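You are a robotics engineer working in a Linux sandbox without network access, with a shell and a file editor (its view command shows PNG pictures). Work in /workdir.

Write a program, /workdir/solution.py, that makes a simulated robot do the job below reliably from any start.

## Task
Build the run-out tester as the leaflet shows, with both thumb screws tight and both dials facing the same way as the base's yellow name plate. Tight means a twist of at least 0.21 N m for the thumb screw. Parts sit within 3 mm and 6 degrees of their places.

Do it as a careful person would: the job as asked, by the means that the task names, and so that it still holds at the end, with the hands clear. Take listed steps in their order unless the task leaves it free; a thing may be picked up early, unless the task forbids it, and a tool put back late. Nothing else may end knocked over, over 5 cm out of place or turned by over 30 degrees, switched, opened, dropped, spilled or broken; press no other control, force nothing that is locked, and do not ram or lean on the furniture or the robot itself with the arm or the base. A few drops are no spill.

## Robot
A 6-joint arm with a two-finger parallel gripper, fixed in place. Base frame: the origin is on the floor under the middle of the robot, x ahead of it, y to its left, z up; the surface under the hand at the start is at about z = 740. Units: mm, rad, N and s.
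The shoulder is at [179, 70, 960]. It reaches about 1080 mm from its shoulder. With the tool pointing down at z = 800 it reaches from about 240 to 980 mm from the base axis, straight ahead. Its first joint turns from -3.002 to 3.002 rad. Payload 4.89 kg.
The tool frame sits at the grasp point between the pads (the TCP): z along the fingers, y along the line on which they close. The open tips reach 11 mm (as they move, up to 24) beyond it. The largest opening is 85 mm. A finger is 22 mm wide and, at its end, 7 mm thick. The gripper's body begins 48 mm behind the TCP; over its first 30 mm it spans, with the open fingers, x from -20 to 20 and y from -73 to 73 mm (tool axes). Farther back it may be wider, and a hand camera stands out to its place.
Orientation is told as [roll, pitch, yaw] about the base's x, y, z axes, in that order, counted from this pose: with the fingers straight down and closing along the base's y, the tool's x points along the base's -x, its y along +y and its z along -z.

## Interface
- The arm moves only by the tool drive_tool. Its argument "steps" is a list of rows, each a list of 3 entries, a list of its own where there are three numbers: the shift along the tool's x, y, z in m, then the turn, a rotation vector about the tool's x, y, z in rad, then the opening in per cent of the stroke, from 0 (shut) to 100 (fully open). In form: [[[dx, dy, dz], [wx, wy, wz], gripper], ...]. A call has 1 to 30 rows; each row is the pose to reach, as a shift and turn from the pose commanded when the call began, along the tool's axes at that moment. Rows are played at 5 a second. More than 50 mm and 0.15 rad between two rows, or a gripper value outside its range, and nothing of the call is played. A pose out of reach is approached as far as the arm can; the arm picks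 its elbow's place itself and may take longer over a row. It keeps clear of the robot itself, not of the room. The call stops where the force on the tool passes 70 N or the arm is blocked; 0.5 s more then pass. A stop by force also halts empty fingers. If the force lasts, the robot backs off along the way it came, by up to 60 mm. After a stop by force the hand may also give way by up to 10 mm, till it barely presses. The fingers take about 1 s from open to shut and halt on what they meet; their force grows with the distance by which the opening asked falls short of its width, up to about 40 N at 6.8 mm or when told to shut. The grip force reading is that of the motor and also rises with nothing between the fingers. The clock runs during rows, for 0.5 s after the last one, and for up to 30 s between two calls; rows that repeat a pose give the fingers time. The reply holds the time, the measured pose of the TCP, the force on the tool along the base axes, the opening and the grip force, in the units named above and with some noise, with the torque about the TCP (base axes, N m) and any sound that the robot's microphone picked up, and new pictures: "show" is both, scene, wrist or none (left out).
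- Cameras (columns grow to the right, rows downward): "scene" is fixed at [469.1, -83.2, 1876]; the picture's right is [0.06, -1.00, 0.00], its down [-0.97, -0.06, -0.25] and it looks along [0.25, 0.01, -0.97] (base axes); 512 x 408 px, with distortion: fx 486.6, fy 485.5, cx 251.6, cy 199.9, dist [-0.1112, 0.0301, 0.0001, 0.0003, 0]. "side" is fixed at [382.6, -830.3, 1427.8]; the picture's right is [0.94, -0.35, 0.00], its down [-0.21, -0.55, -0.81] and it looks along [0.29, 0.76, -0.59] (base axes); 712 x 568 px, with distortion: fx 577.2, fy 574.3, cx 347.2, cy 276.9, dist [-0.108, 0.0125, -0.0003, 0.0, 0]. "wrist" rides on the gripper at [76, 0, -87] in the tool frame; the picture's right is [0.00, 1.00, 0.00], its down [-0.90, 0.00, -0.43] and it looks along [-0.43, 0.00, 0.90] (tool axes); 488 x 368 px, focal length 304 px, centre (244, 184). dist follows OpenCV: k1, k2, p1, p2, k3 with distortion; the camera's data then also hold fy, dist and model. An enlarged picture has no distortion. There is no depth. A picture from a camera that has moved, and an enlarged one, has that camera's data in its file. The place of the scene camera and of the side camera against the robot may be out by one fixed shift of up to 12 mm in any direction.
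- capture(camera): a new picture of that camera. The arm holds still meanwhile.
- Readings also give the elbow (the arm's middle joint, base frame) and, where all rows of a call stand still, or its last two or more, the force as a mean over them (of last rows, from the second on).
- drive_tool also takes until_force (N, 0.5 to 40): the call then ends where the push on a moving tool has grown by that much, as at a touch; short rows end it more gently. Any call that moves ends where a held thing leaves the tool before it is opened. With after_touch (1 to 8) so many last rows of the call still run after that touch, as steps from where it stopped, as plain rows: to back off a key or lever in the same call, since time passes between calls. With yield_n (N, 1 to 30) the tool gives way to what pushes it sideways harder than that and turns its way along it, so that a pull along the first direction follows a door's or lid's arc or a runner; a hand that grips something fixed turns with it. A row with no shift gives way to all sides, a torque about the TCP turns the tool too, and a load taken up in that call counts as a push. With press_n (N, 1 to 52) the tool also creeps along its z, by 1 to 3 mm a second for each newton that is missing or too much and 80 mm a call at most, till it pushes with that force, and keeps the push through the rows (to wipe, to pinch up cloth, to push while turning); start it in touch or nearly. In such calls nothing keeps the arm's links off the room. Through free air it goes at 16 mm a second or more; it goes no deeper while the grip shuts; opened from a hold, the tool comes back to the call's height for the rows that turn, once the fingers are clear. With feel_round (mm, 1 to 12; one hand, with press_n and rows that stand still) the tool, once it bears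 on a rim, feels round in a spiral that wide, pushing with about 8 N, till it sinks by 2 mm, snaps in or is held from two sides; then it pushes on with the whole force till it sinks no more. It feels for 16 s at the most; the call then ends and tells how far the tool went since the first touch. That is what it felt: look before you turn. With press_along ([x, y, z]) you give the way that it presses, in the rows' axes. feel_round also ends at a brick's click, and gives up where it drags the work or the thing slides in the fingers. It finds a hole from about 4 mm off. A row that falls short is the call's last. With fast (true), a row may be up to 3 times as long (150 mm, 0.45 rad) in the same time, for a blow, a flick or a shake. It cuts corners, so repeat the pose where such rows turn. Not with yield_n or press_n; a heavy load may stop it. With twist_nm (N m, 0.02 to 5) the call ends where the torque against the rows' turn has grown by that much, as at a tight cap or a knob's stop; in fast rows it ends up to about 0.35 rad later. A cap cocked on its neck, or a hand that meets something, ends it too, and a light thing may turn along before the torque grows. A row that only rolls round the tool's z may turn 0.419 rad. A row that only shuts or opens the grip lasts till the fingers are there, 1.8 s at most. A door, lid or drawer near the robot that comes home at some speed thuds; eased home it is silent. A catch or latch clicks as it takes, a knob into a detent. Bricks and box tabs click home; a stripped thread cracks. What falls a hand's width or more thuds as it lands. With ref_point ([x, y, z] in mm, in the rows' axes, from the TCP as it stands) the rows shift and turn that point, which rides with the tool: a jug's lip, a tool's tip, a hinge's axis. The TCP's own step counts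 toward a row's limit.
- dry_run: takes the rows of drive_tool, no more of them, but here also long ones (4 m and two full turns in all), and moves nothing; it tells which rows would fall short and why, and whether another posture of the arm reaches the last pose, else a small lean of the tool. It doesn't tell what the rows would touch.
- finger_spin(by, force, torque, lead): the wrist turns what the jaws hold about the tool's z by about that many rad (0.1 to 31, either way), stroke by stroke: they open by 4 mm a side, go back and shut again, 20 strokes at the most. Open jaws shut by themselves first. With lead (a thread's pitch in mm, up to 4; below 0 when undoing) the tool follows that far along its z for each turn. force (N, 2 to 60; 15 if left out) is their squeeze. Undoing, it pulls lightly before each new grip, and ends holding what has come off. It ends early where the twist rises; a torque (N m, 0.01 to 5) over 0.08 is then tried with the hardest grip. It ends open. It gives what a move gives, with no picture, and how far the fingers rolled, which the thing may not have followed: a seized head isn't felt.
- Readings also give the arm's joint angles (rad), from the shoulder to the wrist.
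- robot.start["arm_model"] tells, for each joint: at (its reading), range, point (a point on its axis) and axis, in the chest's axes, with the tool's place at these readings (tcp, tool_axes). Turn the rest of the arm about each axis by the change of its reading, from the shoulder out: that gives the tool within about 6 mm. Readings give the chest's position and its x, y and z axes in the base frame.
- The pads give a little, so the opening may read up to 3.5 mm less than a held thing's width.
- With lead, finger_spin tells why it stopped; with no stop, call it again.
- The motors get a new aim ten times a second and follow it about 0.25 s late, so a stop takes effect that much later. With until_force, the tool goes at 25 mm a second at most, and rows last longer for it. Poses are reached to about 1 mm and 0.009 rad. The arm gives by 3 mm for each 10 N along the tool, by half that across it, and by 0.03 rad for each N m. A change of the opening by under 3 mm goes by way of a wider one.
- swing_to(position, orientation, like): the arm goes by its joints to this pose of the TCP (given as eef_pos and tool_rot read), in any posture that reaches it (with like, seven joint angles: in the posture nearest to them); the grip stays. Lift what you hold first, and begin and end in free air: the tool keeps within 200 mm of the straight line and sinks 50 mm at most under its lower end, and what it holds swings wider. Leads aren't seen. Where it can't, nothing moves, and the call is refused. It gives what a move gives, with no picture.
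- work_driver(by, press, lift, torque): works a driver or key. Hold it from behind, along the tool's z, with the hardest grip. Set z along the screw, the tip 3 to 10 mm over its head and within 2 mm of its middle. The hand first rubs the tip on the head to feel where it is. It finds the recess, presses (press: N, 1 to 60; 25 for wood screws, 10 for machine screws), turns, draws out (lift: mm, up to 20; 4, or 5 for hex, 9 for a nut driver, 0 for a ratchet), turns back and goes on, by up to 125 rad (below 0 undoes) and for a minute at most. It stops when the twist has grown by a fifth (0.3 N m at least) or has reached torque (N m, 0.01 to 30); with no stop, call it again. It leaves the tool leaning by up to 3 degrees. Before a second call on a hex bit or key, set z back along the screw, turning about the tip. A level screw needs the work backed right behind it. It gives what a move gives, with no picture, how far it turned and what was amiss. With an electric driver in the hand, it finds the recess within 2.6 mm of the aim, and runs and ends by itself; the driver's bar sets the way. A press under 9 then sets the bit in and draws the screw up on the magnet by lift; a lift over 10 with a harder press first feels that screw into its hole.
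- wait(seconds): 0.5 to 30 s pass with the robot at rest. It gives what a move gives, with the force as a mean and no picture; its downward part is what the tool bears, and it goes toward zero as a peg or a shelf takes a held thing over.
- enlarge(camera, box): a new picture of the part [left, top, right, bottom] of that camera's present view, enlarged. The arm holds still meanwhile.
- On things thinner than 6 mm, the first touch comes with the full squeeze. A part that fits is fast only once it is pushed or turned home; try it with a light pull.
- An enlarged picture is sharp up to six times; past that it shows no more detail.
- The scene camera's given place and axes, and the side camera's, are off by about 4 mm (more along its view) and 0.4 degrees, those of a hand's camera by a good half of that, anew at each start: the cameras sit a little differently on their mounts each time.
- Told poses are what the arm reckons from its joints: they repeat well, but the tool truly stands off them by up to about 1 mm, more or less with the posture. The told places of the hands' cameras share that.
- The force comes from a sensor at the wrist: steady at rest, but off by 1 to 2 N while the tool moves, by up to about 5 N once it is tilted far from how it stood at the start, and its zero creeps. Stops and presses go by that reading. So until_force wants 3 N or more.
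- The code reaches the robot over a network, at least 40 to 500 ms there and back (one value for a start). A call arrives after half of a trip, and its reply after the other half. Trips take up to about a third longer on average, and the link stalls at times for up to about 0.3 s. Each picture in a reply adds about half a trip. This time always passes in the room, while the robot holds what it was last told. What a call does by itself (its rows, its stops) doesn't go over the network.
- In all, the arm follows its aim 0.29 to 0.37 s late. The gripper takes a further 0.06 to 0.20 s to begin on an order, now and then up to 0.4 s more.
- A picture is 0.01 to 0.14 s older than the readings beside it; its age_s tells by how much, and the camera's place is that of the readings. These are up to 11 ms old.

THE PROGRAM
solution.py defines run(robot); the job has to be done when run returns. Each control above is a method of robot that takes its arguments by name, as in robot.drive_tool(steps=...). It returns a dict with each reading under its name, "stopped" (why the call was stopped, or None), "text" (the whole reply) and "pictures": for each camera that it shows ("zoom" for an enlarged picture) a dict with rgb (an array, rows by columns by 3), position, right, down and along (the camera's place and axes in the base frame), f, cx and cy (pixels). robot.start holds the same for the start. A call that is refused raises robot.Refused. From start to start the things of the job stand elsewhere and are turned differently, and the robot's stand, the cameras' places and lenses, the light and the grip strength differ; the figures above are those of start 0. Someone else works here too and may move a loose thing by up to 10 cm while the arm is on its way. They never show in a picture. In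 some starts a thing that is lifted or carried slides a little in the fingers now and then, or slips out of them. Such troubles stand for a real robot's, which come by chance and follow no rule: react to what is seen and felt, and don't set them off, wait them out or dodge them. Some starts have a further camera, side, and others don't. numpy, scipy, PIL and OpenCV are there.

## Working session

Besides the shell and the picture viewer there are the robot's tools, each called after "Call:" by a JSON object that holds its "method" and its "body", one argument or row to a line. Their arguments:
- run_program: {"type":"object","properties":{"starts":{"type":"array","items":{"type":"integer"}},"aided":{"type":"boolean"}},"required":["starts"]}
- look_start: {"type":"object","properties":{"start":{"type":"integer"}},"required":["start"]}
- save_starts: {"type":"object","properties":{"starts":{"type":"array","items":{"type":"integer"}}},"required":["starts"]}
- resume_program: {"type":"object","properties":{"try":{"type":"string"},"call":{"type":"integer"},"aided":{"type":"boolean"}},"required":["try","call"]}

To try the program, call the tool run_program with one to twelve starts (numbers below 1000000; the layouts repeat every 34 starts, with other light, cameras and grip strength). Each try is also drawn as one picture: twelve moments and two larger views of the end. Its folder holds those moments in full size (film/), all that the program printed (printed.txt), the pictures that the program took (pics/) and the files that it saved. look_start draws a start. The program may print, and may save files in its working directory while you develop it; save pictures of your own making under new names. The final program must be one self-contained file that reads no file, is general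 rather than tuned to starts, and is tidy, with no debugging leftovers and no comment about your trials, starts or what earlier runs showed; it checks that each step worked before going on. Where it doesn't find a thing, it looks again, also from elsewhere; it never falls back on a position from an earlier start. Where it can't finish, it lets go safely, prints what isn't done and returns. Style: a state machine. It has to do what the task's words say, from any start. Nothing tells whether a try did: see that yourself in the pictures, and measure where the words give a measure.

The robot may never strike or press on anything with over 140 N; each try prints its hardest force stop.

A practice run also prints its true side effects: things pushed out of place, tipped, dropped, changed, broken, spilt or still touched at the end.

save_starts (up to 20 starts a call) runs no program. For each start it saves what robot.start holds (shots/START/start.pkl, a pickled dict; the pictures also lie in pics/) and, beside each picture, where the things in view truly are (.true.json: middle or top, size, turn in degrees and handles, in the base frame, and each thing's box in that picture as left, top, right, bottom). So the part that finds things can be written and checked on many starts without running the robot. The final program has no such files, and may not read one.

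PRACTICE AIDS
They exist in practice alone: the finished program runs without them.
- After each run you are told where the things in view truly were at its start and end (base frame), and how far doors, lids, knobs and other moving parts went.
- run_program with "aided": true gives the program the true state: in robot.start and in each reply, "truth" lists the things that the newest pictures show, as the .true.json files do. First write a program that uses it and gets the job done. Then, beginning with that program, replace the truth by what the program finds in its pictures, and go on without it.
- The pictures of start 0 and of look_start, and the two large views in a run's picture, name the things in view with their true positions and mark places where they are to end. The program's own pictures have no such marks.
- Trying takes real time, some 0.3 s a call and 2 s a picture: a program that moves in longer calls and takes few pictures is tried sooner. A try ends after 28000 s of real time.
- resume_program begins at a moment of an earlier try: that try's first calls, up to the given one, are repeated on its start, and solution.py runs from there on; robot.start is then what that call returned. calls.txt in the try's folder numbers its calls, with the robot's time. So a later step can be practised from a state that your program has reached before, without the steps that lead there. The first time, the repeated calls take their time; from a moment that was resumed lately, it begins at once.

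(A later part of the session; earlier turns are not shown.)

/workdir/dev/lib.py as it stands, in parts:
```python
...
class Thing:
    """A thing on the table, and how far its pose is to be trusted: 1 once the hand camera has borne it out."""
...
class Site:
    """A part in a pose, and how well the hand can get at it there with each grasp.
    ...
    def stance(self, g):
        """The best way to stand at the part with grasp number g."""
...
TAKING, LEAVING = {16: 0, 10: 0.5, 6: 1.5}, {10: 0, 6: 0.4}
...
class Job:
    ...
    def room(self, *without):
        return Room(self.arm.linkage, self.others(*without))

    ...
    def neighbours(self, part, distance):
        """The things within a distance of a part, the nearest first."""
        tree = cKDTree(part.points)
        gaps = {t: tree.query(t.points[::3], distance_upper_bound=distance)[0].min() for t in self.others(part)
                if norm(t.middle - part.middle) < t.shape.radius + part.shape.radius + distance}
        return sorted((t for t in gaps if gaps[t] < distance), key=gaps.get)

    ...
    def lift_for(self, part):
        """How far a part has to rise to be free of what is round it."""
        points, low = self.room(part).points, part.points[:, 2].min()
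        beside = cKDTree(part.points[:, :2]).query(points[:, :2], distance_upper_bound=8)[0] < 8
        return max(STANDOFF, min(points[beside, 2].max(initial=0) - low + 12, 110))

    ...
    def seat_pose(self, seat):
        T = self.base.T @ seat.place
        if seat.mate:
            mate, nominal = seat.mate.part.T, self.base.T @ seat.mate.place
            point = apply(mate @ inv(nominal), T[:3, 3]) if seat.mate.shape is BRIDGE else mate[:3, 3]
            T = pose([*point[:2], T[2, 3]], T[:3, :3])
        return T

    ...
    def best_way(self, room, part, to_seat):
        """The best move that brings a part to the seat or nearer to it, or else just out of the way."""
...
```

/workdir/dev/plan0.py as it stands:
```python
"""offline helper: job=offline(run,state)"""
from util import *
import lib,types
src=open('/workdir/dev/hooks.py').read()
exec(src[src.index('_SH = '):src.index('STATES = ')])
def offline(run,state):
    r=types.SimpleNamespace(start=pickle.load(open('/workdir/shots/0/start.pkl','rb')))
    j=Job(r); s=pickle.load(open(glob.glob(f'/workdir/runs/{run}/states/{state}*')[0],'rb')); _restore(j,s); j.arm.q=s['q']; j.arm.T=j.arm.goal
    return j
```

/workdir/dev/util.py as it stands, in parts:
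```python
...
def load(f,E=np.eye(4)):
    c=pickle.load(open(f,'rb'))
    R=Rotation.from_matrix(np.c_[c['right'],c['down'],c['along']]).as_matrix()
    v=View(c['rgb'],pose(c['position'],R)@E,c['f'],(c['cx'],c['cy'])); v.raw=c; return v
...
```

Call:
{"method": "run_program", "body": {
  "starts": [18,9,2,1,4,6,10,12],
  "aided": true
}}

```text
start 18: the program ran to its end; ended at 329 s after 99 calls; force stops 0; side effects: none; picture: runs/014_start18/film.png
truly, at the start (base frame, mm): tester base middle [597.0, 6.0, 753.0], turned 146.0 degrees; steel dowel middle [750.0, 346.0, 756.0], turned 129.0 degrees; steel dowel middle [658.0, 241.0, 756.0], turned 178.0 degrees; steel dowel middle [784.0, 296.0, 756.0], turned -131.0 degrees; steel dowel middle [851.0, 72.0, 756.0], turned 128.0 degrees; brass end stop middle [937.0, 37.0, 748.0], turned 10.0 degrees; vee block middle [978.0, 349.0, 757.0], turned 22.0 degrees; vee block middle [565.0, 183.0, 757.0], turned 64.0 degrees; test bar middle [792.0, -26.0, 746.0], turned 97.0 degrees; bridge pillar middle [745.0, -206.0, 776.0], turned 63.0 degrees; bridge pillar middle [979.0, -335.0, 776.0], turned -32.0 degrees; tester bridge middle [911.0, -80.0, 746.0], turned -87.0 degrees; clamp collar middle [793.0, -446.0, 746.0], turned -17.0 degrees; clamp collar middle [719.0, -570.0, 746.0], turned 29.0 degrees; brass stem bush middle [611.0, -363.0, 750.0], turned 48.0 degrees; brass stem bush middle [513.0, -418.0, 750.0], turned -54.0 degrees
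truly, at the end (base frame, mm): tester base middle [597.0, 6.0, 753.0], turned 146.0 degrees; steel dowel middle [750.0, 346.0, 756.0], turned 129.0 degrees; steel dowel middle [658.0, 241.0, 756.0], turned 178.0 degrees; steel dowel middle [784.0, 296.0, 756.0], turned -131.0 degrees; steel dowel middle [851.0, 72.0, 756.0], turned 128.0 degrees; brass end stop middle [937.0, 37.0, 748.0], turned 10.0 degrees; vee block middle [978.0, 349.0, 757.0], turned 22.0 degrees; vee block middle [565.0, 183.0, 757.0], turned 64.0 degrees; test bar middle [792.0, -26.0, 746.0], turned 97.0 degrees; bridge pillar middle [745.0, -206.0, 776.0], turned 63.0 degrees; bridge pillar middle [979.0, -335.0, 776.0], turned -32.0 degrees; tester bridge middle [911.0, -80.0, 746.0], turned -87.0 degrees; clamp collar middle [793.0, -446.0, 746.0], turned -17.0 degrees; clamp collar middle [719.0, -570.0, 746.0], turned 29.0 degrees; brass stem bush middle [611.0, -363.0, 750.0], turned 48.0 degrees; brass stem bush middle [513.0, -418.0, 750.0], turned -54.0 degrees

start 9: the program ran to its end; ended at 305 s after 94 calls; force stops 0; side effects: none; picture: runs/014_start9/film.png
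truly, at the start (base frame, mm): tester base middle [463.0, -21.0, 753.0], turned -157.0 degrees; steel dowel middle [797.0, 289.0, 756.0], turned 39.0 degrees; steel dowel middle [756.0, 363.0, 756.0], turned -169.0 degrees; steel dowel middle [574.0, 371.0, 756.0], turned -168.0 degrees; steel dowel middle [756.0, -29.0, 768.0], turned -50.0 degrees; brass end stop middle [741.0, 19.0, 769.0], turned -61.0 degrees; vee block middle [489.0, 269.0, 757.0], turned 122.0 degrees; vee block middle [829.0, 229.0, 757.0], turned 134.0 degrees; test bar middle [699.0, -35.0, 760.0], turned -90.0 degrees; bridge pillar middle [589.0, -357.0, 776.0], turned -138.0 degrees; bridge pillar middle [484.0, -454.0, 776.0], turned 86.0 degrees; tester bridge middle [767.0, -23.0, 746.0], turned -91.0 degrees; clamp collar middle [826.0, -339.0, 746.0], turned -33.0 degrees; clamp collar middle [527.0, -268.0, 746.0], turned 126.0 degrees; brass stem bush middle [804.0, -281.0, 750.0], turned 29.0 degrees; brass stem bush middle [920.0, -293.0, 750.0], turned 58.0 degrees
truly, at the end (base frame, mm): tester base middle [463.0, -21.0, 753.0], turned -157.0 degrees; steel dowel middle [797.0, 289.0, 756.0], turned 39.0 degrees; steel dowel middle [756.0, 363.0, 756.0], turned -169.0 degrees; steel dowel middle [574.0, 371.0, 756.0], turned -168.0 degrees; steel dowel middle [756.0, -29.0, 768.0], turned -50.0 degrees; brass end stop middle [741.0, 19.0, 769.0], turned -61.0 degrees; vee block middle [489.0, 269.0, 757.0], turned 122.0 degrees; vee block middle [829.0, 229.0, 757.0], turned 134.0 degrees; test bar middle [699.0, -35.0, 760.0], turned -90.0 degrees; bridge pillar middle [589.0, -357.0, 776.0], turned -138.0 degrees; bridge pillar middle [484.0, -454.0, 776.0], turned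 86.0 degrees; tester bridge middle [767.0, -23.0, 746.0], turned -91.0 degrees; clamp collar middle [826.0, -339.0, 746.0], turned -33.0 degrees; clamp collar middle [527.0, -268.0, 746.0], turned 126.0 degrees; brass stem bush middle [804.0, -281.0, 750.0], turned 29.0 degrees; brass stem bush middle [920.0, -293.0, 750.0], turned 58.0 degrees

start 2: the program ran to its end; ended at 242 s after 83 calls; force stops 0; side effects: none; picture: runs/014_start2/film.png
truly, at the start (base frame, mm): tester base middle [600.0, -55.0, 753.0], turned -142.0 degrees; steel dowel middle [736.0, 281.0, 756.0], turned 126.0 degrees; steel dowel middle [848.0, 133.0, 756.0], turned -105.0 degrees; steel dowel middle [733.0, 187.0, 756.0], turned -168.0 degrees; steel dowel middle [931.0, 253.0, 756.0], turned 112.0 degrees; brass end stop middle [841.0, 65.0, 755.0], turned 121.0 degrees; vee block middle [944.0, 297.0, 757.0], turned 87.0 degrees; vee block middle [702.0, 394.0, 757.0], turned 1.0 degrees; test bar middle [914.0, -87.0, 746.0], turned 86.0 degrees; bridge pillar middle [507.0, -240.0, 776.0], turned 147.0 degrees; bridge pillar middle [632.0, -397.0, 776.0], turned -103.0 degrees; tester bridge middle [868.0, -35.0, 746.0], turned -90.0 degrees; clamp collar middle [776.0, -539.0, 746.0], turned -77.0 degrees; clamp collar middle [741.0, -417.0, 746.0], turned -32.0 degrees; brass stem bush middle [757.0, -469.0, 750.0], turned 59.0 degrees; brass stem bush middle [746.0, -235.0, 750.0], turned -116.0 degrees
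truly, at the end (base frame, mm): tester base middle [600.0, -55.0, 753.0], turned -142.0 degrees; steel dowel middle [736.0, 281.0, 756.0], turned 126.0 degrees; steel dowel middle [848.0, 133.0, 756.0], turned -105.0 degrees; steel dowel middle [733.0, 187.0, 756.0], turned -168.0 degrees; steel dowel middle [931.0, 253.0, 756.0], turned 112.0 degrees; brass end stop middle [841.0, 65.0, 755.0], turned 121.0 degrees; vee block middle [944.0, 297.0, 757.0], turned 87.0 degrees; vee block middle [702.0, 394.0, 757.0], turned 1.0 degrees; test bar middle [914.0, -87.0, 746.0], turned 86.0 degrees; bridge pillar middle [507.0, -240.0, 776.0], turned 147.0 degrees; bridge pillar middle [632.0, -397.0, 776.0], turned -103.0 degrees; tester bridge middle [868.0, -35.0, 746.0], turned -90.0 degrees; clamp collar middle [776.0, -539.0, 746.0], turned -77.0 degrees; clamp collar middle [741.0, -417.0, 746.0], turned -32.0 degrees; brass stem bush middle [757.0, -469.0, 750.0], turned 59.0 degrees; brass stem bush middle [746.0, -235.0, 750.0], turned -116.0 degrees
test bar: there is no way to grip it
thumb screw: there is no way to grip it

start 1: the program ran to its end; ended at 296 s after 88 calls; force stops 0; side effects: none; picture: runs/014_start1/film.png
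truly, at the start (base frame, mm): tester base middle [748.0, -85.0, 753.0], turned -90.0 degrees; steel dowel middle [750.0, 117.0, 756.0], turned -82.0 degrees; steel dowel middle [757.0, 253.0, 756.0], turned -78.0 degrees; steel dowel middle [947.0, 235.0, 756.0], turned 14.0 degrees; steel dowel middle [615.0, 151.0, 756.0], turned 152.0 degrees; brass end stop middle [752.0, 302.0, 769.0], turned 144.0 degrees; vee block middle [501.0, 156.0, 757.0], turned -129.0 degrees; vee block middle [897.0, 384.0, 757.0], turned -8.0 degrees; test bar middle [678.0, -381.0, 746.0], turned -177.0 degrees; bridge pillar middle [623.0, -111.0, 776.0], turned -138.0 degrees; bridge pillar middle [574.0, -297.0, 776.0], turned -48.0 degrees; tester bridge middle [915.0, -99.0, 746.0], turned -91.0 degrees; clamp collar middle [849.0, -192.0, 746.0], turned 58.0 degrees; clamp collar middle [977.0, -452.0, 746.0], turned -12.0 degrees; brass stem bush middle [695.0, -455.0, 750.0], turned -112.0 degrees; brass stem bush middle [812.0, -632.0, 750.0], turned -55.0 degrees
truly, at the end (base frame, mm): tester base middle [748.0, -85.0, 753.0], turned -90.0 degrees; steel dowel middle [750.0, 117.0, 756.0], turned -82.0 degrees; steel dowel middle [757.0, 253.0, 756.0], turned -78.0 degrees; steel dowel middle [947.0, 235.0, 756.0], turned 14.0 degrees; steel dowel middle [615.0, 151.0, 756.0], turned 152.0 degrees; brass end stop middle [752.0, 302.0, 769.0], turned 144.0 degrees; vee block middle [501.0, 156.0, 757.0], turned -129.0 degrees; vee block middle [897.0, 384.0, 757.0], turned -8.0 degrees; test bar middle [678.0, -381.0, 746.0], turned -177.0 degrees; bridge pillar middle [623.0, -111.0, 776.0], turned -138.0 degrees; bridge pillar middle [574.0, -297.0, 776.0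], turned -48.0 degrees; tester bridge middle [915.0, -99.0, 746.0], turned -91.0 degrees; clamp collar middle [849.0, -192.0, 746.0], turned 58.0 degrees; clamp collar middle [977.0, -452.0, 746.0], turned -12.0 degrees; brass stem bush middle [695.0, -455.0, 750.0], turned -112.0 degrees; brass stem bush middle [812.0, -632.0, 750.0], turned -55.0 degrees

start 4: the program ran to its end; ended at 257 s after 85 calls; force stops 0; side effects: none; picture: runs/014_start4/film.png
truly, at the start (base frame, mm): tester base middle [636.0, -99.0, 753.0], turned -88.0 degrees; steel dowel middle [838.0, 229.0, 756.0], turned 102.0 degrees; steel dowel middle [519.0, 106.0, 756.0], turned 13.0 degrees; steel dowel middle [736.0, 73.0, 756.0], turned 98.0 degrees; steel dowel middle [619.0, 148.0, 756.0], turned -145.0 degrees; brass end stop middle [544.0, 42.0, 769.0], turned 58.0 degrees; vee block middle [497.0, 201.0, 757.0], turned 127.0 degrees; vee block middle [618.0, 202.0, 757.0], turned -132.0 degrees; test bar middle [793.0, -73.0, 758.0], turned 87.0 degrees; bridge pillar middle [497.0, -80.0, 776.0], turned -172.0 degrees; bridge pillar middle [703.0, -327.0, 776.0], turned 96.0 degrees; tester bridge middle [807.0, -81.0, 746.0], turned -91.0 degrees; clamp collar middle [617.0, -506.0, 746.0], turned -68.0 degrees; clamp collar middle [736.0, -235.0, 746.0], turned 112.0 degrees; brass stem bush middle [641.0, -337.0, 750.0], turned 131.0 degrees; brass stem bush middle [432.0, -131.0, 750.0], turned 40.0 degrees
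truly, at the end (base frame, mm): tester base middle [636.0, -99.0, 753.0], turned -88.0 degrees; steel dowel middle [838.0, 229.0, 756.0], turned 102.0 degrees; steel dowel middle [519.0, 106.0, 756.0], turned 13.0 degrees; steel dowel middle [736.0, 73.0, 756.0], turned 98.0 degrees; steel dowel middle [619.0, 148.0, 756.0], turned -145.0 degrees; brass end stop middle [544.0, 42.0, 769.0], turned 58.0 degrees; vee block middle [497.0, 201.0, 757.0], turned 127.0 degrees; vee block middle [618.0, 202.0, 757.0], turned -132.0 degrees; test bar middle [793.0, -73.0, 758.0], turned 87.0 degrees; bridge pillar middle [497.0, -80.0, 776.0], turned -172.0 degrees; bridge pillar middle [703.0, -327.0, 776.0], turned 96.0 degrees; tester bridge middle [807.0, -81.0, 746.0], turned -91.0 degrees; clamp collar middle [617.0, -506.0, 746.0], turned -68.0 degrees; clamp collar middle [736.0, -235.0, 746.0], turned 112.0 degrees; brass stem bush middle [641.0, -337.0, 750.0], turned 131.0 degrees; brass stem bush middle [432.0, -131.0, 750.0], turned 40.0 degrees

start 6: the program ran to its end; ended at 300 s after 85 calls; force stops 0; side effects: none; picture: runs/014_start6/film.png
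truly, at the start (base frame, mm): tester base middle [486.0, -84.0, 753.0], turned 138.0 degrees; steel dowel middle [667.0, 294.0, 756.0], turned 93.0 degrees; steel dowel middle [636.0, 227.0, 756.0], turned 42.0 degrees; steel dowel middle [740.0, 47.0, 746.0], turned 175.0 degrees; steel dowel middle [765.0, -19.0, 756.0], turned -89.0 degrees; brass end stop middle [833.0, 297.0, 769.0], turned 29.0 degrees; vee block middle [502.0, 112.0, 757.0], turned 157.0 degrees; vee block middle [966.0, 128.0, 757.0], turned 114.0 degrees; test bar middle [821.0, -105.0, 758.0], turned -78.0 degrees; bridge pillar middle [687.0, -215.0, 776.0], turned 34.0 degrees; bridge pillar middle [864.0, -617.0, 776.0], turned 28.0 degrees; tester bridge middle [811.0, -139.0, 746.0], turned -89.0 degrees; clamp collar middle [619.0, -536.0, 746.0], turned -44.0 degrees; clamp collar middle [727.0, -336.0, 746.0], turned -98.0 degrees; brass stem bush middle [672.0, -644.0, 750.0], turned 31.0 degrees; brass stem bush middle [554.0, -288.0, 750.0], turned 92.0 degrees
truly, at the end (base frame, mm): tester base middle [486.0, -84.0, 753.0], turned 138.0 degrees; steel dowel middle [667.0, 294.0, 756.0], turned 93.0 degrees; steel dowel middle [636.0, 227.0, 756.0], turned 42.0 degrees; steel dowel middle [740.0, 47.0, 746.0], turned 175.0 degrees; steel dowel middle [765.0, -19.0, 756.0], turned -89.0 degrees; brass end stop middle [833.0, 297.0, 769.0], turned 29.0 degrees; vee block middle [502.0, 112.0, 757.0], turned 157.0 degrees; vee block middle [966.0, 128.0, 757.0], turned 114.0 degrees; test bar middle [821.0, -105.0, 758.0], turned -78.0 degrees; bridge pillar middle [687.0, -215.0, 776.0], turned 34.0 degrees; bridge pillar middle [864.0, -617.0, 776.0], turned 28.0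 degrees; tester bridge middle [811.0, -139.0, 746.0], turned -89.0 degrees; clamp collar middle [619.0, -536.0, 746.0], turned -44.0 degrees; clamp collar middle [727.0, -336.0, 746.0], turned -98.0 degrees; brass stem bush middle [672.0, -644.0, 750.0], turned 31.0 degrees; brass stem bush middle [554.0, -288.0, 750.0], turned 92.0 degrees

start 10: the program ran to its end; ended at 307 s after 94 calls; force stops 0; side effects: none; picture: runs/014_start10/film.png
truly, at the start (base frame, mm): tester base middle [760.0, 18.0, 753.0], turned -88.0 degrees; steel dowel middle [717.0, 426.0, 756.0], turned 29.0 degrees; steel dowel middle [912.0, 423.0, 756.0], turned 28.0 degrees; steel dowel middle [906.0, 316.0, 756.0], turned 21.0 degrees; steel dowel middle [755.0, 367.0, 756.0], turned 177.0 degrees; brass end stop middle [926.0, 73.0, 781.0], turned 69.0 degrees; vee block middle [655.0, 364.0, 757.0], turned -80.0 degrees; vee block middle [748.0, 311.0, 757.0], turned -23.0 degrees; test bar middle [570.0, 124.0, 746.0], turned 111.0 degrees; bridge pillar middle [717.0, -419.0, 776.0], turned -82.0 degrees; bridge pillar middle [597.0, -389.0, 776.0], turned -37.0 degrees; tester bridge middle [918.0, 10.0, 746.0], turned -86.0 degrees; clamp collar middle [1017.0, -311.0, 746.0], turned -9.0 degrees; clamp collar middle [497.0, -207.0, 746.0], turned -1.0 degrees; brass stem bush middle [602.0, 9.0, 750.0], turned -166.0 degrees; brass stem bush middle [625.0, -62.0, 750.0], turned 38.0 degrees
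truly, at the end (base frame, mm): tester base middle [760.0, 18.0, 753.0], turned -88.0 degrees; steel dowel middle [717.0, 426.0, 756.0], turned 29.0 degrees; steel dowel middle [912.0, 423.0, 756.0], turned 28.0 degrees; steel dowel middle [906.0, 316.0, 756.0], turned 21.0 degrees; steel dowel middle [755.0, 367.0, 756.0], turned 177.0 degrees; brass end stop middle [926.0, 73.0, 781.0], turned 69.0 degrees; vee block middle [655.0, 364.0, 757.0], turned -80.0 degrees; vee block middle [748.0, 311.0, 757.0], turned -23.0 degrees; test bar middle [570.0, 124.0, 746.0], turned 111.0 degrees; bridge pillar middle [717.0, -419.0, 776.0], turned -82.0 degrees; bridge pillar middle [597.0, -389.0, 776.0], turned -37.0 degrees; tester bridge middle [918.0, 10.0, 746.0], turned -86.0 degrees; clamp collar middle [1017.0, -311.0, 746.0], turned -9.0 degrees; clamp collar middle [497.0, -207.0, 746.0], turned -1.0 degrees; brass stem bush middle [602.0, 9.0, 750.0], turned -166.0 degrees; brass stem bush middle [625.0, -62.0, 750.0], turned 38.0 degrees
dowel: there is no way to grip it

start 12: the program did not end by itself; ended at 50 s after 29 calls; force stops 0; side effects: none; picture: runs/014_start12/film.png
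truly, at the start (base frame, mm): tester base middle [529.0, -55.0, 753.0], turned -179.0 degrees; steel dowel middle [756.0, 317.0, 756.0], turned -50.0 degrees; steel dowel middle [887.0, 335.0, 756.0], turned -155.0 degrees; steel dowel middle [733.0, 241.0, 746.0], turned -89.0 degrees; steel dowel middle [773.0, -168.0, 756.0], turned -131.0 degrees; brass end stop middle [774.0, 55.0, 769.0], turned 94.0 degrees; vee block middle [817.0, 76.0, 757.0], turned 1.0 degrees; vee block middle [639.0, 111.0, 757.0], turned 54.0 degrees; test bar middle [573.0, -251.0, 746.0], turned 71.0 degrees; bridge pillar middle [722.0, -369.0, 776.0], turned 8.0 degrees; bridge pillar middle [679.0, -186.0, 776.0], turned 113.0 degrees; tester bridge middle [865.0, -77.0, 746.0], turned -88.0 degrees; clamp collar middle [722.0, -460.0, 746.0], turned -42.0 degrees; clamp collar middle [616.0, -571.0, 746.0], turned 73.0 degrees; brass stem bush middle [731.0, -533.0, 750.0], turned 86.0 degrees; brass stem bush middle [655.0, -376.0, 750.0], turned 148.0 degrees
truly, at the end (base frame, mm): tester base middle [529.0, -55.0, 753.0], turned -179.0 degrees; steel dowel middle [756.0, 317.0, 756.0], turned -50.0 degrees; steel dowel middle [887.0, 335.0, 756.0], turned -155.0 degrees; steel dowel middle [733.0, 241.0, 746.0], turned -89.0 degrees; steel dowel middle [773.0, -168.0, 756.0], turned -131.0 degrees; brass end stop middle [774.0, 55.0, 769.0], turned 94.0 degrees; vee block middle [817.0, 76.0, 757.0], turned 1.0 degrees; vee block middle [639.0, 111.0, 757.0], turned 54.0 degrees; test bar middle [573.0, -251.0, 746.0], turned 71.0 degrees; bridge pillar middle [722.0, -369.0, 776.0], turned 8.0 degrees; bridge pillar middle [679.0, -186.0, 776.0], turned 113.0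 degrees; tester bridge middle [865.0, -77.0, 746.0], turned -88.0 degrees; clamp collar middle [722.0, -460.0, 746.0], turned -42.0 degrees; clamp collar middle [616.0, -571.0, 746.0], turned 73.0 degrees; brass stem bush middle [731.0, -533.0, 750.0], turned 86.0 degrees; brass stem bush middle [655.0, -376.0, 750.0], turned 148.0 degrees
```

```bash
cd /workdir; ls runs/014_start12; cat runs/014_start12/printed.txt | tail -5; tail -5 runs/014_start12/log.txt | cut -c1-250; tail -3 runs/014_start12/calls.txt | cut -c1-200; ls -la --time-style=full-iso runs/014_start*/log.txt; for n in 18 9 2 1 4 6 10; do tail -3 runs/014_start$n/log.txt | grep -o 'real [0-9]*' | tail -1;  grep -o 'real [0-9]*' runs/014_start$n/log.txt | tail -1; done; free -m; df -h /workdir | tail -1
```

```text
calls.txt
film
film.png
log.txt
pics
printed.txt
solution.py
states
views
   photo p005 #25 f 304
   #26 drive 20  t45 [529.8, -72.2, 874.9] F [0.3, 0.4, 0.1] w 85.30  
   photo p006 #27 f 304
   #28 drive 20  t50 [530.2, -71.7, 874.6] F [-0.1, 0.0, 0.1] w 85.30  
   photo p007 #29 f 304
27 45.0 s capture
28 50.0 s drive_tool
29 50.1 s capture
-rw-r--r-- 1 agent agent 21372 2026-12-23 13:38:25.596262445 +0000 runs/014_start1/log.txt
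-rw-r--r-- 1 agent agent 22834 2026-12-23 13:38:07.718873830 +0000 runs/014_start10/log.txt
-rw-r--r-- 1 agent agent   810 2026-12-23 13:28:41.391544486 +0000 runs/014_start12/log.txt
-rw-r--r-- 1 agent agent 23535 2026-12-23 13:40:21.493197252 +0000 runs/014_start18/log.txt
-rw-r--r-- 1 agent agent 20289 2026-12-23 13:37:00.538557301 +0000 runs/014_start2/log.txt
-rw-r--r-- 1 agent agent 20952 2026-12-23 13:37:20.358551162 +0000 runs/014_start4/log.txt
-rw-r--r-- 1 agent agent 21638 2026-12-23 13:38:17.895858157 +0000 runs/014_start6/log.txt
-rw-r--r-- 1 agent agent 24002 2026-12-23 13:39:06.220793959 +0000 runs/014_start9/log.txt
real 789
real 789
real 673
real 673
real 548
real 548
real 633
real 633
real 566
real 566
real 665
real 665
real 654
real 654
               total        used        free      shared  buff/cache   available
Mem:            3984         289        3751          13         135        3695
Swap:              0           0           0
/dev/vda        252G  3.0G   79G   4% /
```

```bash
cd /workdir; cat > dev/lk.py <<'E'
"""summary of look-only runs"""
import sys,pickle,re,numpy as np
N={'dowel':'steel dowel','end stop':'brass end stop','vee block':'vee block','test bar':'test bar','pillar':'bridge pillar','bridge':'tester bridge','collar':'clamp collar','bush':'brass stem bush'}
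for run in sys.argv[1:]:
    try: tr=pickle.load(open(run+'/truth.pkl','rb'))
    except Exception: print(run,'no truth'); continue
    out=run[5:]+': '
    for l in open(run+'/log.txt'):
        if l.startswith('POSE'):
            name=l[5:l.index('[')].strip(); v=[np.array(x.split(),float) for x in re.findall(r'\[([-\d. ]+)\]',l)[:2]]; nb=l[l.index('nb')+3:].strip()
            tilt=np.degrees(np.arcsin(np.clip(v[1][2],-1,1))); odd=min(abs(tilt-a) for a in ((6,) if 'screw' in name else (0,90,-90) if name in('dowel','test bar','dial') else (90,)))>3
            out+=' |'+name.split()[-1][:4]+(' tilt%.0f z%.0f'%(tilt,v[0][2]) if odd else '')+(nb.replace("'","") if nb!='[]' else '')
        elif 'move cost' in l: out+=' %.1f%s'%(float(l.split()[2]),'A' if 'aside' in l else '')
        elif l.startswith(('LOST','NONE','!!','Trace')) or 'would move' in l or 'propped' in l: out+=' <'+l.strip()[:60]+'>'
    print(out)
E
python3 dev/lk.py runs/014_start*; python3 - <<'E'
import pickle
print(pickle.load(open('/workdir/runs/014_start2/truth.pkl','rb'))[:2])
E
```

```text
014_start1:  <propped collar 0.56 [ 849.13 -191.56  747.15] z [-0.01 -0.02> |dowe 1.8 |dowe 1.6 |dowe 1.7 |dowe 1.6 |bloc 0.2 |bloc 0.0 |stop 0.0 |bar 2.2 |pill 0.0 |pill 0.0 |brid[dial] <would move dial first> |coll 4.7 |coll[dial] <would move dial first> |scre[screw rack] 2.5 |scre 3.0 |pin 0.0 |bush 2.0 |bush 4.1 |dial 2.7 |dial[collar, bridge] 5.9A
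014_start10:  <propped end stop 0.62 [926.04  73.08 781.71] z [0. 0. 1.] 36> |dowe 2.3 |dowe 1.6 |dowe 1.7 |dowe[pin rack] <!! setback there is no way to grip it> <LOST dowel> |bloc 0.0 |bloc 0.0 |stop[bridge] 0.0 |bar 2.3 |pill 0.0 |pill[dial] 0.0 |brid[end stop] 0.2 |coll 4.5 |coll 1.6 |scre 7.2A |scre 2.1 |pin 0.0 |bush 2.0 |bush 2.1 |dial 4.4A |dial[pillar] 4.6A
runs/014_start12 no truth
014_start18:  <propped dowel 0.52 [851.25  71.75 755.9 ] z [ 0. -0.  1.] 26> <propped dial 0.51 [ 864.8  -408.28  799.76] z [-0.09  0.01  > |dowe 1.6 |dowe 1.6 |dowe 1.6 |dowe 1.7 |bloc 0.9 |bloc 0.1 |stop tilt0 z748 11.1A |bar 2.2 |pill 0.0 |pill 0.4 |brid[thumb screw] 0.1 |coll 1.6 |coll 1.6 |scre 3.8 |scre[bridge] 3.0A |pin 0.2 |bush 2.0 |bush 2.0 |dial 2.9 |dial[screw rack] 0.5
014_start2:  |dowe 1.8 |dowe 1.7 |dowe 1.6 |dowe 1.7 |bloc 0.1 |bloc 0.3 |stop tilt21 z755[bridge, cradle] 3.0 |bar <!! setback there is no way to grip it> <LOST test bar> |pill 0.0 |pill 0.0 |brid[end stop] 0.2 |coll 1.6 |coll 1.6 |scre 2.1 |scre <!! setback there is no way to grip it> <LOST thumb screw> |pin 0.0 |bush 2.0 |bush 2.0 |dial 7.6 |dial 5.3
014_start4:  <propped dowel 0.64 [519.22 105.98 755.39] z [-0.   -0.01 -1.> |dowe 1.7 |dowe 1.6 |dowe 1.6 |dowe 1.6 |bloc 0.0 |bloc 0.0 |stop 0.0 |bar tilt-3 z747[bridge] <would move bridge first> |pill 0.0 |pill 0.0 |brid[test bar] 4.4 |coll 1.6 |coll 1.6 |scre 1.8 |scre 2.9A |pin 0.0 |bush 2.0 |bush 2.0 |dial 2.4 |dial 2.6
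014_start6:  <propped dowel 0.51 [635.93 227.17 756.01] z [ 0.01  0.01 -1.> |dowe 1.6 |dowe 1.6 |dowe 1.6 |dowe <would move orange pin first> 14.0A |bloc 1.0 |bloc 0.1 |stop 0.0 |bar[bridge] 3.5 |pill 0.0 |pill 0.8 |brid[test bar] 3.4 |coll 1.6 |coll 1.6 |scre 4.6A |scre 4.8A |pin 0.0 |bush 2.0 |bush 2.0 |dial 2.8 |dial 5.9
014_start9:  <propped dowel 0.30 [752.73 -26.3  768.93] z [-0.33  0.25 -0.> |dowe 1.6 |dowe 1.6 |dowe 1.6 |dowe[bridge] 1.6 |bloc 0.6 |bloc 0.0 |stop 0.0 |bar[cradle] 0.1 |pill 0.0 |pill 0.0 |brid[dowel, dial, end stop] 0.2 |coll 1.6 |coll 1.6 |scre 3.6 |scre 3.5A |pin 0.0 |bush 2.1 |bush 4.2 |dial 5.7 |dial[bridge, screw rack] 5.9A
[{'name': 'tester base', 'centre': [600.0, -55.0, 753.0], 'size': [320.0, 100.0, 27.0], 'yaw': -142.0, 'tilt': 0, 'foot_top_z': [740.0, 767.0]}, {'name': 'steel dowel', 'centre': [736.0, 281.0, 756.0], 'size': [12.0, 12.0, 32.0], 'yaw': 126.0, 'tilt': 0, 'foot_top_z': [740.0, 772.0]}]
```

```bash
cd /workdir; for p in "10 dowel" "2 test.bar" "2 thumb.screw" "4 test.bar" "6 dowel"; do set -- $p; echo "--- $p"; grep -v '^   #\|fit nb' runs/014_start$1/log.txt | awk "/^== look/{on=0} /^== look [0-9]*:$2/{on=1} on" | tail -12 | cut -c1-200; done
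```

```text
--- 10 dowel
== look 3:dowel dowel  call 46 real 377
   photo p015 #48 f 1046
   find dowel 0.65 [906.15 316.56 756.  ] z [-0. -0.  1.] next []
   fit look dowel score 0.82 n 54 moved [0.44 0.36 0.  ] rot [-0.  0. -0.] at [906.15 316.55 756.  ]
   fit look dowel score 0.82 n 54 moved [0. 0. 0.] rot [ 0. -0.  0.] at [906.15 316.56 756.  ]
   photo p016 #50 f 1348
   fit likeliest_pose dowel score 0.77 n 186 moved [-0.13  0.12  0.  ] rot [0. 0. 0.] at [906.02 316.68 756.  ]
   leaning 0.82 moved [ 0.09 -0.17  0.59] rot [-0.13  0.12  0.03]
POSE dowel [906.02 316.68 756.  ] z [ 0. -0.  1.] nb ['pin rack']
== plan 3:dowel dowel  call 50 real 398
!! setback there is no way to grip it
LOST dowel
--- 2 test.bar
   photo p016 #55 f 542
   find test bar 0.69 [914.02 -86.44 746.  ] z [0.06 1.   0.  ] next [('0.69', '0.0'), ('0.65', '0.0')]
   fit look test bar score 0.71 n 368 moved [ 3.64 -0.2   0.  ] rot [ 0.   -0.    0.78] at [914.02 -86.42 746.  ]
   fit look test bar score 0.70 n 368 moved [0.01 0.01 0.  ] rot [ 0.   -0.    0.01] at [914.03 -86.43 746.  ]
   photo p017 #57 f 480
   fit likeliest_pose test bar score 0.70 n 745 moved [-0.06 -0.03 -0.  ] rot [ 0. -0. -0.] at [913.96 -86.46 746.  ]
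   fit likeliest_pose test bar score 0.70 n 745 moved [-0.07 -0.03 -0.  ] rot [ 0.   -0.   -0.01] at [913.96 -86.46 746.  ]
   leaning 0.72 moved [-0.01 -0.06 -0.35] rot [ 0.24 -0.01 -0.02]
POSE test bar [913.96 -86.46 746.  ] z [0.06 1.   0.  ] nb []
== plan 7:test bar test bar  call 57 real 417
!! setback there is no way to grip it
LOST test bar
--- 2 thumb.screw
POSE thumb screw [ 701.45 -271.57  750.17] z [-0.69  0.72  0.1 ] nb []
== plan 13:thumb screw thumb screw  call 71 real 491
   move cost 2.09 w 29.60 open 45.60 take 1.48 tilt 46 G [  0.61   0.    -0.79 -10.21   0.   121.31] 
== look 14:thumb screw thumb screw  call 71 real 493
   photo p025 #73 f 657
   find thumb screw 0.66 [1030.3  -363.83  750.17] z [0.07 0.99 0.1 ] next []
   fit look thumb screw score 0.56 n 333 moved [ 0.37  1.61 -0.  ] rot [ 0.   -0.    0.28] at [1030.3  -363.83  750.17]
   fit look thumb screw score 0.56 n 333 moved [-0. -0. -0.] rot [ 0. -0.  0.] at [1030.3  -363.83  750.17]
POSE thumb screw [1030.3  -363.83  750.17] z [0.07 0.99 0.1 ] nb []
== plan 14:thumb screw thumb screw  call 73 real 500
!! setback there is no way to grip it
LOST thumb screw
--- 4 test.bar
== look 7:test bar test bar  call 53 real 419
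   photo p018 #55 f 554
   find test bar 0.65 [792.72 -77.57 746.  ] z [0.05 1.   0.  ] next [('0.62', '0.0')]
   fit look test bar score 0.47 n 368 moved [ 0.84 -1.35 -0.  ] rot [-0.    0.    1.14] at [794.1  -73.08 758.  ]
   fit look test bar score 0.66 n 368 moved [-0.   -0.02 -0.  ] rot [ 0. -0. -0.] at [792.72 -77.59 746.  ]
   photo p019 #57 f 450
   fit likeliest_pose test bar score 0.39 n 391 moved [1.21 0.01 0.  ] rot [ 0.   -0.    0.88] at [793.94 -77.55 746.  ]
   fit likeliest_pose test bar score 0.34 n 378 moved [1.5  0.12 0.  ] rot [ 0.   -0.    0.85] at [793.38 -94.82 746.  ]
   leaning 0.75 moved [1.52 1.24 0.56] rot [-3.31  0.1  -1.13]
POSE test bar [795.45 -76.31 746.56] z [ 0.05  1.   -0.06] nb ['bridge']
== plan 7:test bar test bar  call 57 real 449
   would move bridge first
--- 6 dowel
POSE dowel [636.05 227.26 756.  ] z [ 0. -0.  1.] nb []
== plan 2:dowel dowel  call 42 real 347
   move cost 1.65 w 12.00 open 28.00 take 0.00 tilt 0 G [ 0.  0. -1.  0.  0. 43.] 
== look 3:dowel dowel  call 42 real 361
   photo p014 #44 f 835
   find dowel 0.60 [740.35  47.6  746.  ] z [0.09 1.   0.  ] next []
   fit look dowel score 0.56 n 116 moved [-0.76  0.42  0.  ] rot [ 0.   -0.    0.98] at [740.35  47.58 746.  ]
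   fit look dowel score 0.56 n 116 moved [-0.   -0.01  0.  ] rot [ 0.  -0.  -0.1] at [740.35  47.59 746.  ]
POSE dowel [740.35  47.59 746.  ] z [0.1 1.  0. ] nb []
== plan 3:dowel dowel  call 44 real 371
   would move orange pin first
   move cost 14.00 w 12.00 open 28.00 take 4.92 tilt 30 G [-0.87  0.   -0.5  22.62  0.   33.32] aside
```

```bash
cd /workdir/dev; python3 show.py 014_start10 15 16 014_start2 16 17 25 014_start4 18 19 014_start6 14 014_start2 26p
```

```text
(no output)
```

View /tmp/a.png

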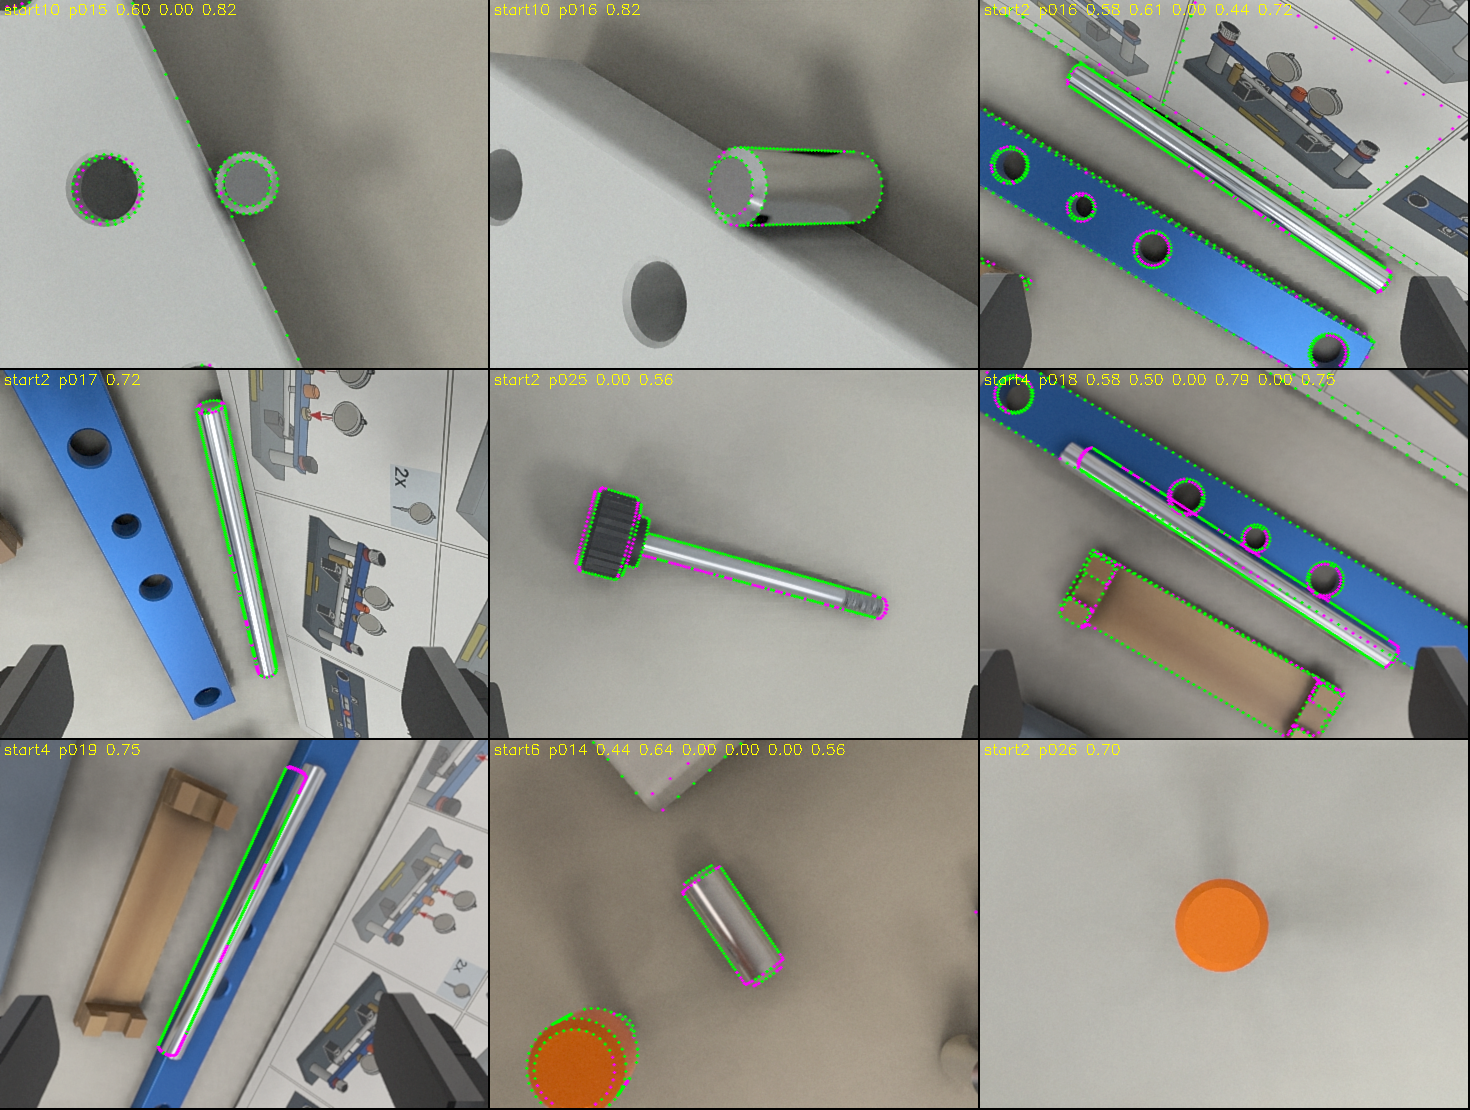

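```bash
cd /workdir; ls runs/014_start2/states runs/014_start10/states | tr '\n' ' '; cat > dev/t10.py <<'E'
from plan0 import *
import lib
def job_at(run,seat,state):
    j=offline(run,state); name,T=pickle.load(open(f'/workdir/runs/{run}/pose{seat:02d}.pkl','rb')); j.part.T=T
    j.things=[t for t in j.things if not t.built or t is j.base]
    for s in j.seats[:seat]: s.part=Thing(s.shape,j.seat_pose(s),True); j.things.append(s.part)
    j.misses=[]; return j
CASES=[('014_start10',3,'0046'),('014_start2',7,'0053'),('014_start2',14,'0071')]
if __name__=='__main__':
  for c in CASES:
    j=job_at(*c); p=j.part; room=j.room(p); t=time.time()
    s=Site(room,p.shape,p.T,TAKING,rise=j.lift_for(p)); ok=np.nonzero(np.isfinite(s.least))[0]
    cs=[s.stance(g).cost for g in ok[np.argsort(s.least[ok])][:600]]
    print(p.shape.name,p.middle,len(ok),'feasible',np.isfinite(cs).sum(),min(cs,default=0),'%.1fs'%(time.time()-t), [(n.shape.name, round(cKDTree(n.points).query(p.points)[0].min(),1)) for n in j.neighbours(p,40)])
    m=j.best_way(room,p,True); print('  ',m and (m.cost,m.aside),'%.1fs'%(time.time()-t))
E
cd dev; python3 t10.py
```

```text
runs/014_start10/states: 0040_look.pkl 0042_look.pkl 0044_look.pkl 0046_look.pkl 0050_look.pkl 0052_look.pkl 0054_look.pkl 0058_look.pkl 0060_look.pkl 0062_look.pkl 0066_look.pkl 0070_look.pkl 0072_look.pkl 0074_look.pkl 0078_look.pkl 0082_look.pkl 0084_look.pkl 0086_look.pkl 0088_look.pkl 0090_look.pkl  runs/014_start2/states: 0037_look.pkl 0039_look.pkl 0041_look.pkl 0043_look.pkl 0045_look.pkl 0047_look.pkl 0049_look.pkl 0053_look.pkl 0057_look.pkl 0059_look.pkl 0061_look.pkl 0065_look.pkl 0067_look.pkl 0069_look.pkl 0071_look.pkl 0073_look.pkl 0075_look.pkl 0077_look.pkl 0079_look.pkl 0081_look.pkl dowel [906.02 316.68 756.  ] 530 feasible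 0 inf 5.0s [('pin rack', np.float64(0.6))]
   None 11.0s
test bar [913.96 -86.46 746.  ] 0 feasible 0 0 1.5s [('leaflet', np.float64(5.4)), ('bridge', np.float64(20.6))]
   None 10.2s
thumb screw [1030.3  -363.83  750.17] 0 feasible 0 0 0.2s []
   None 1.2s
```

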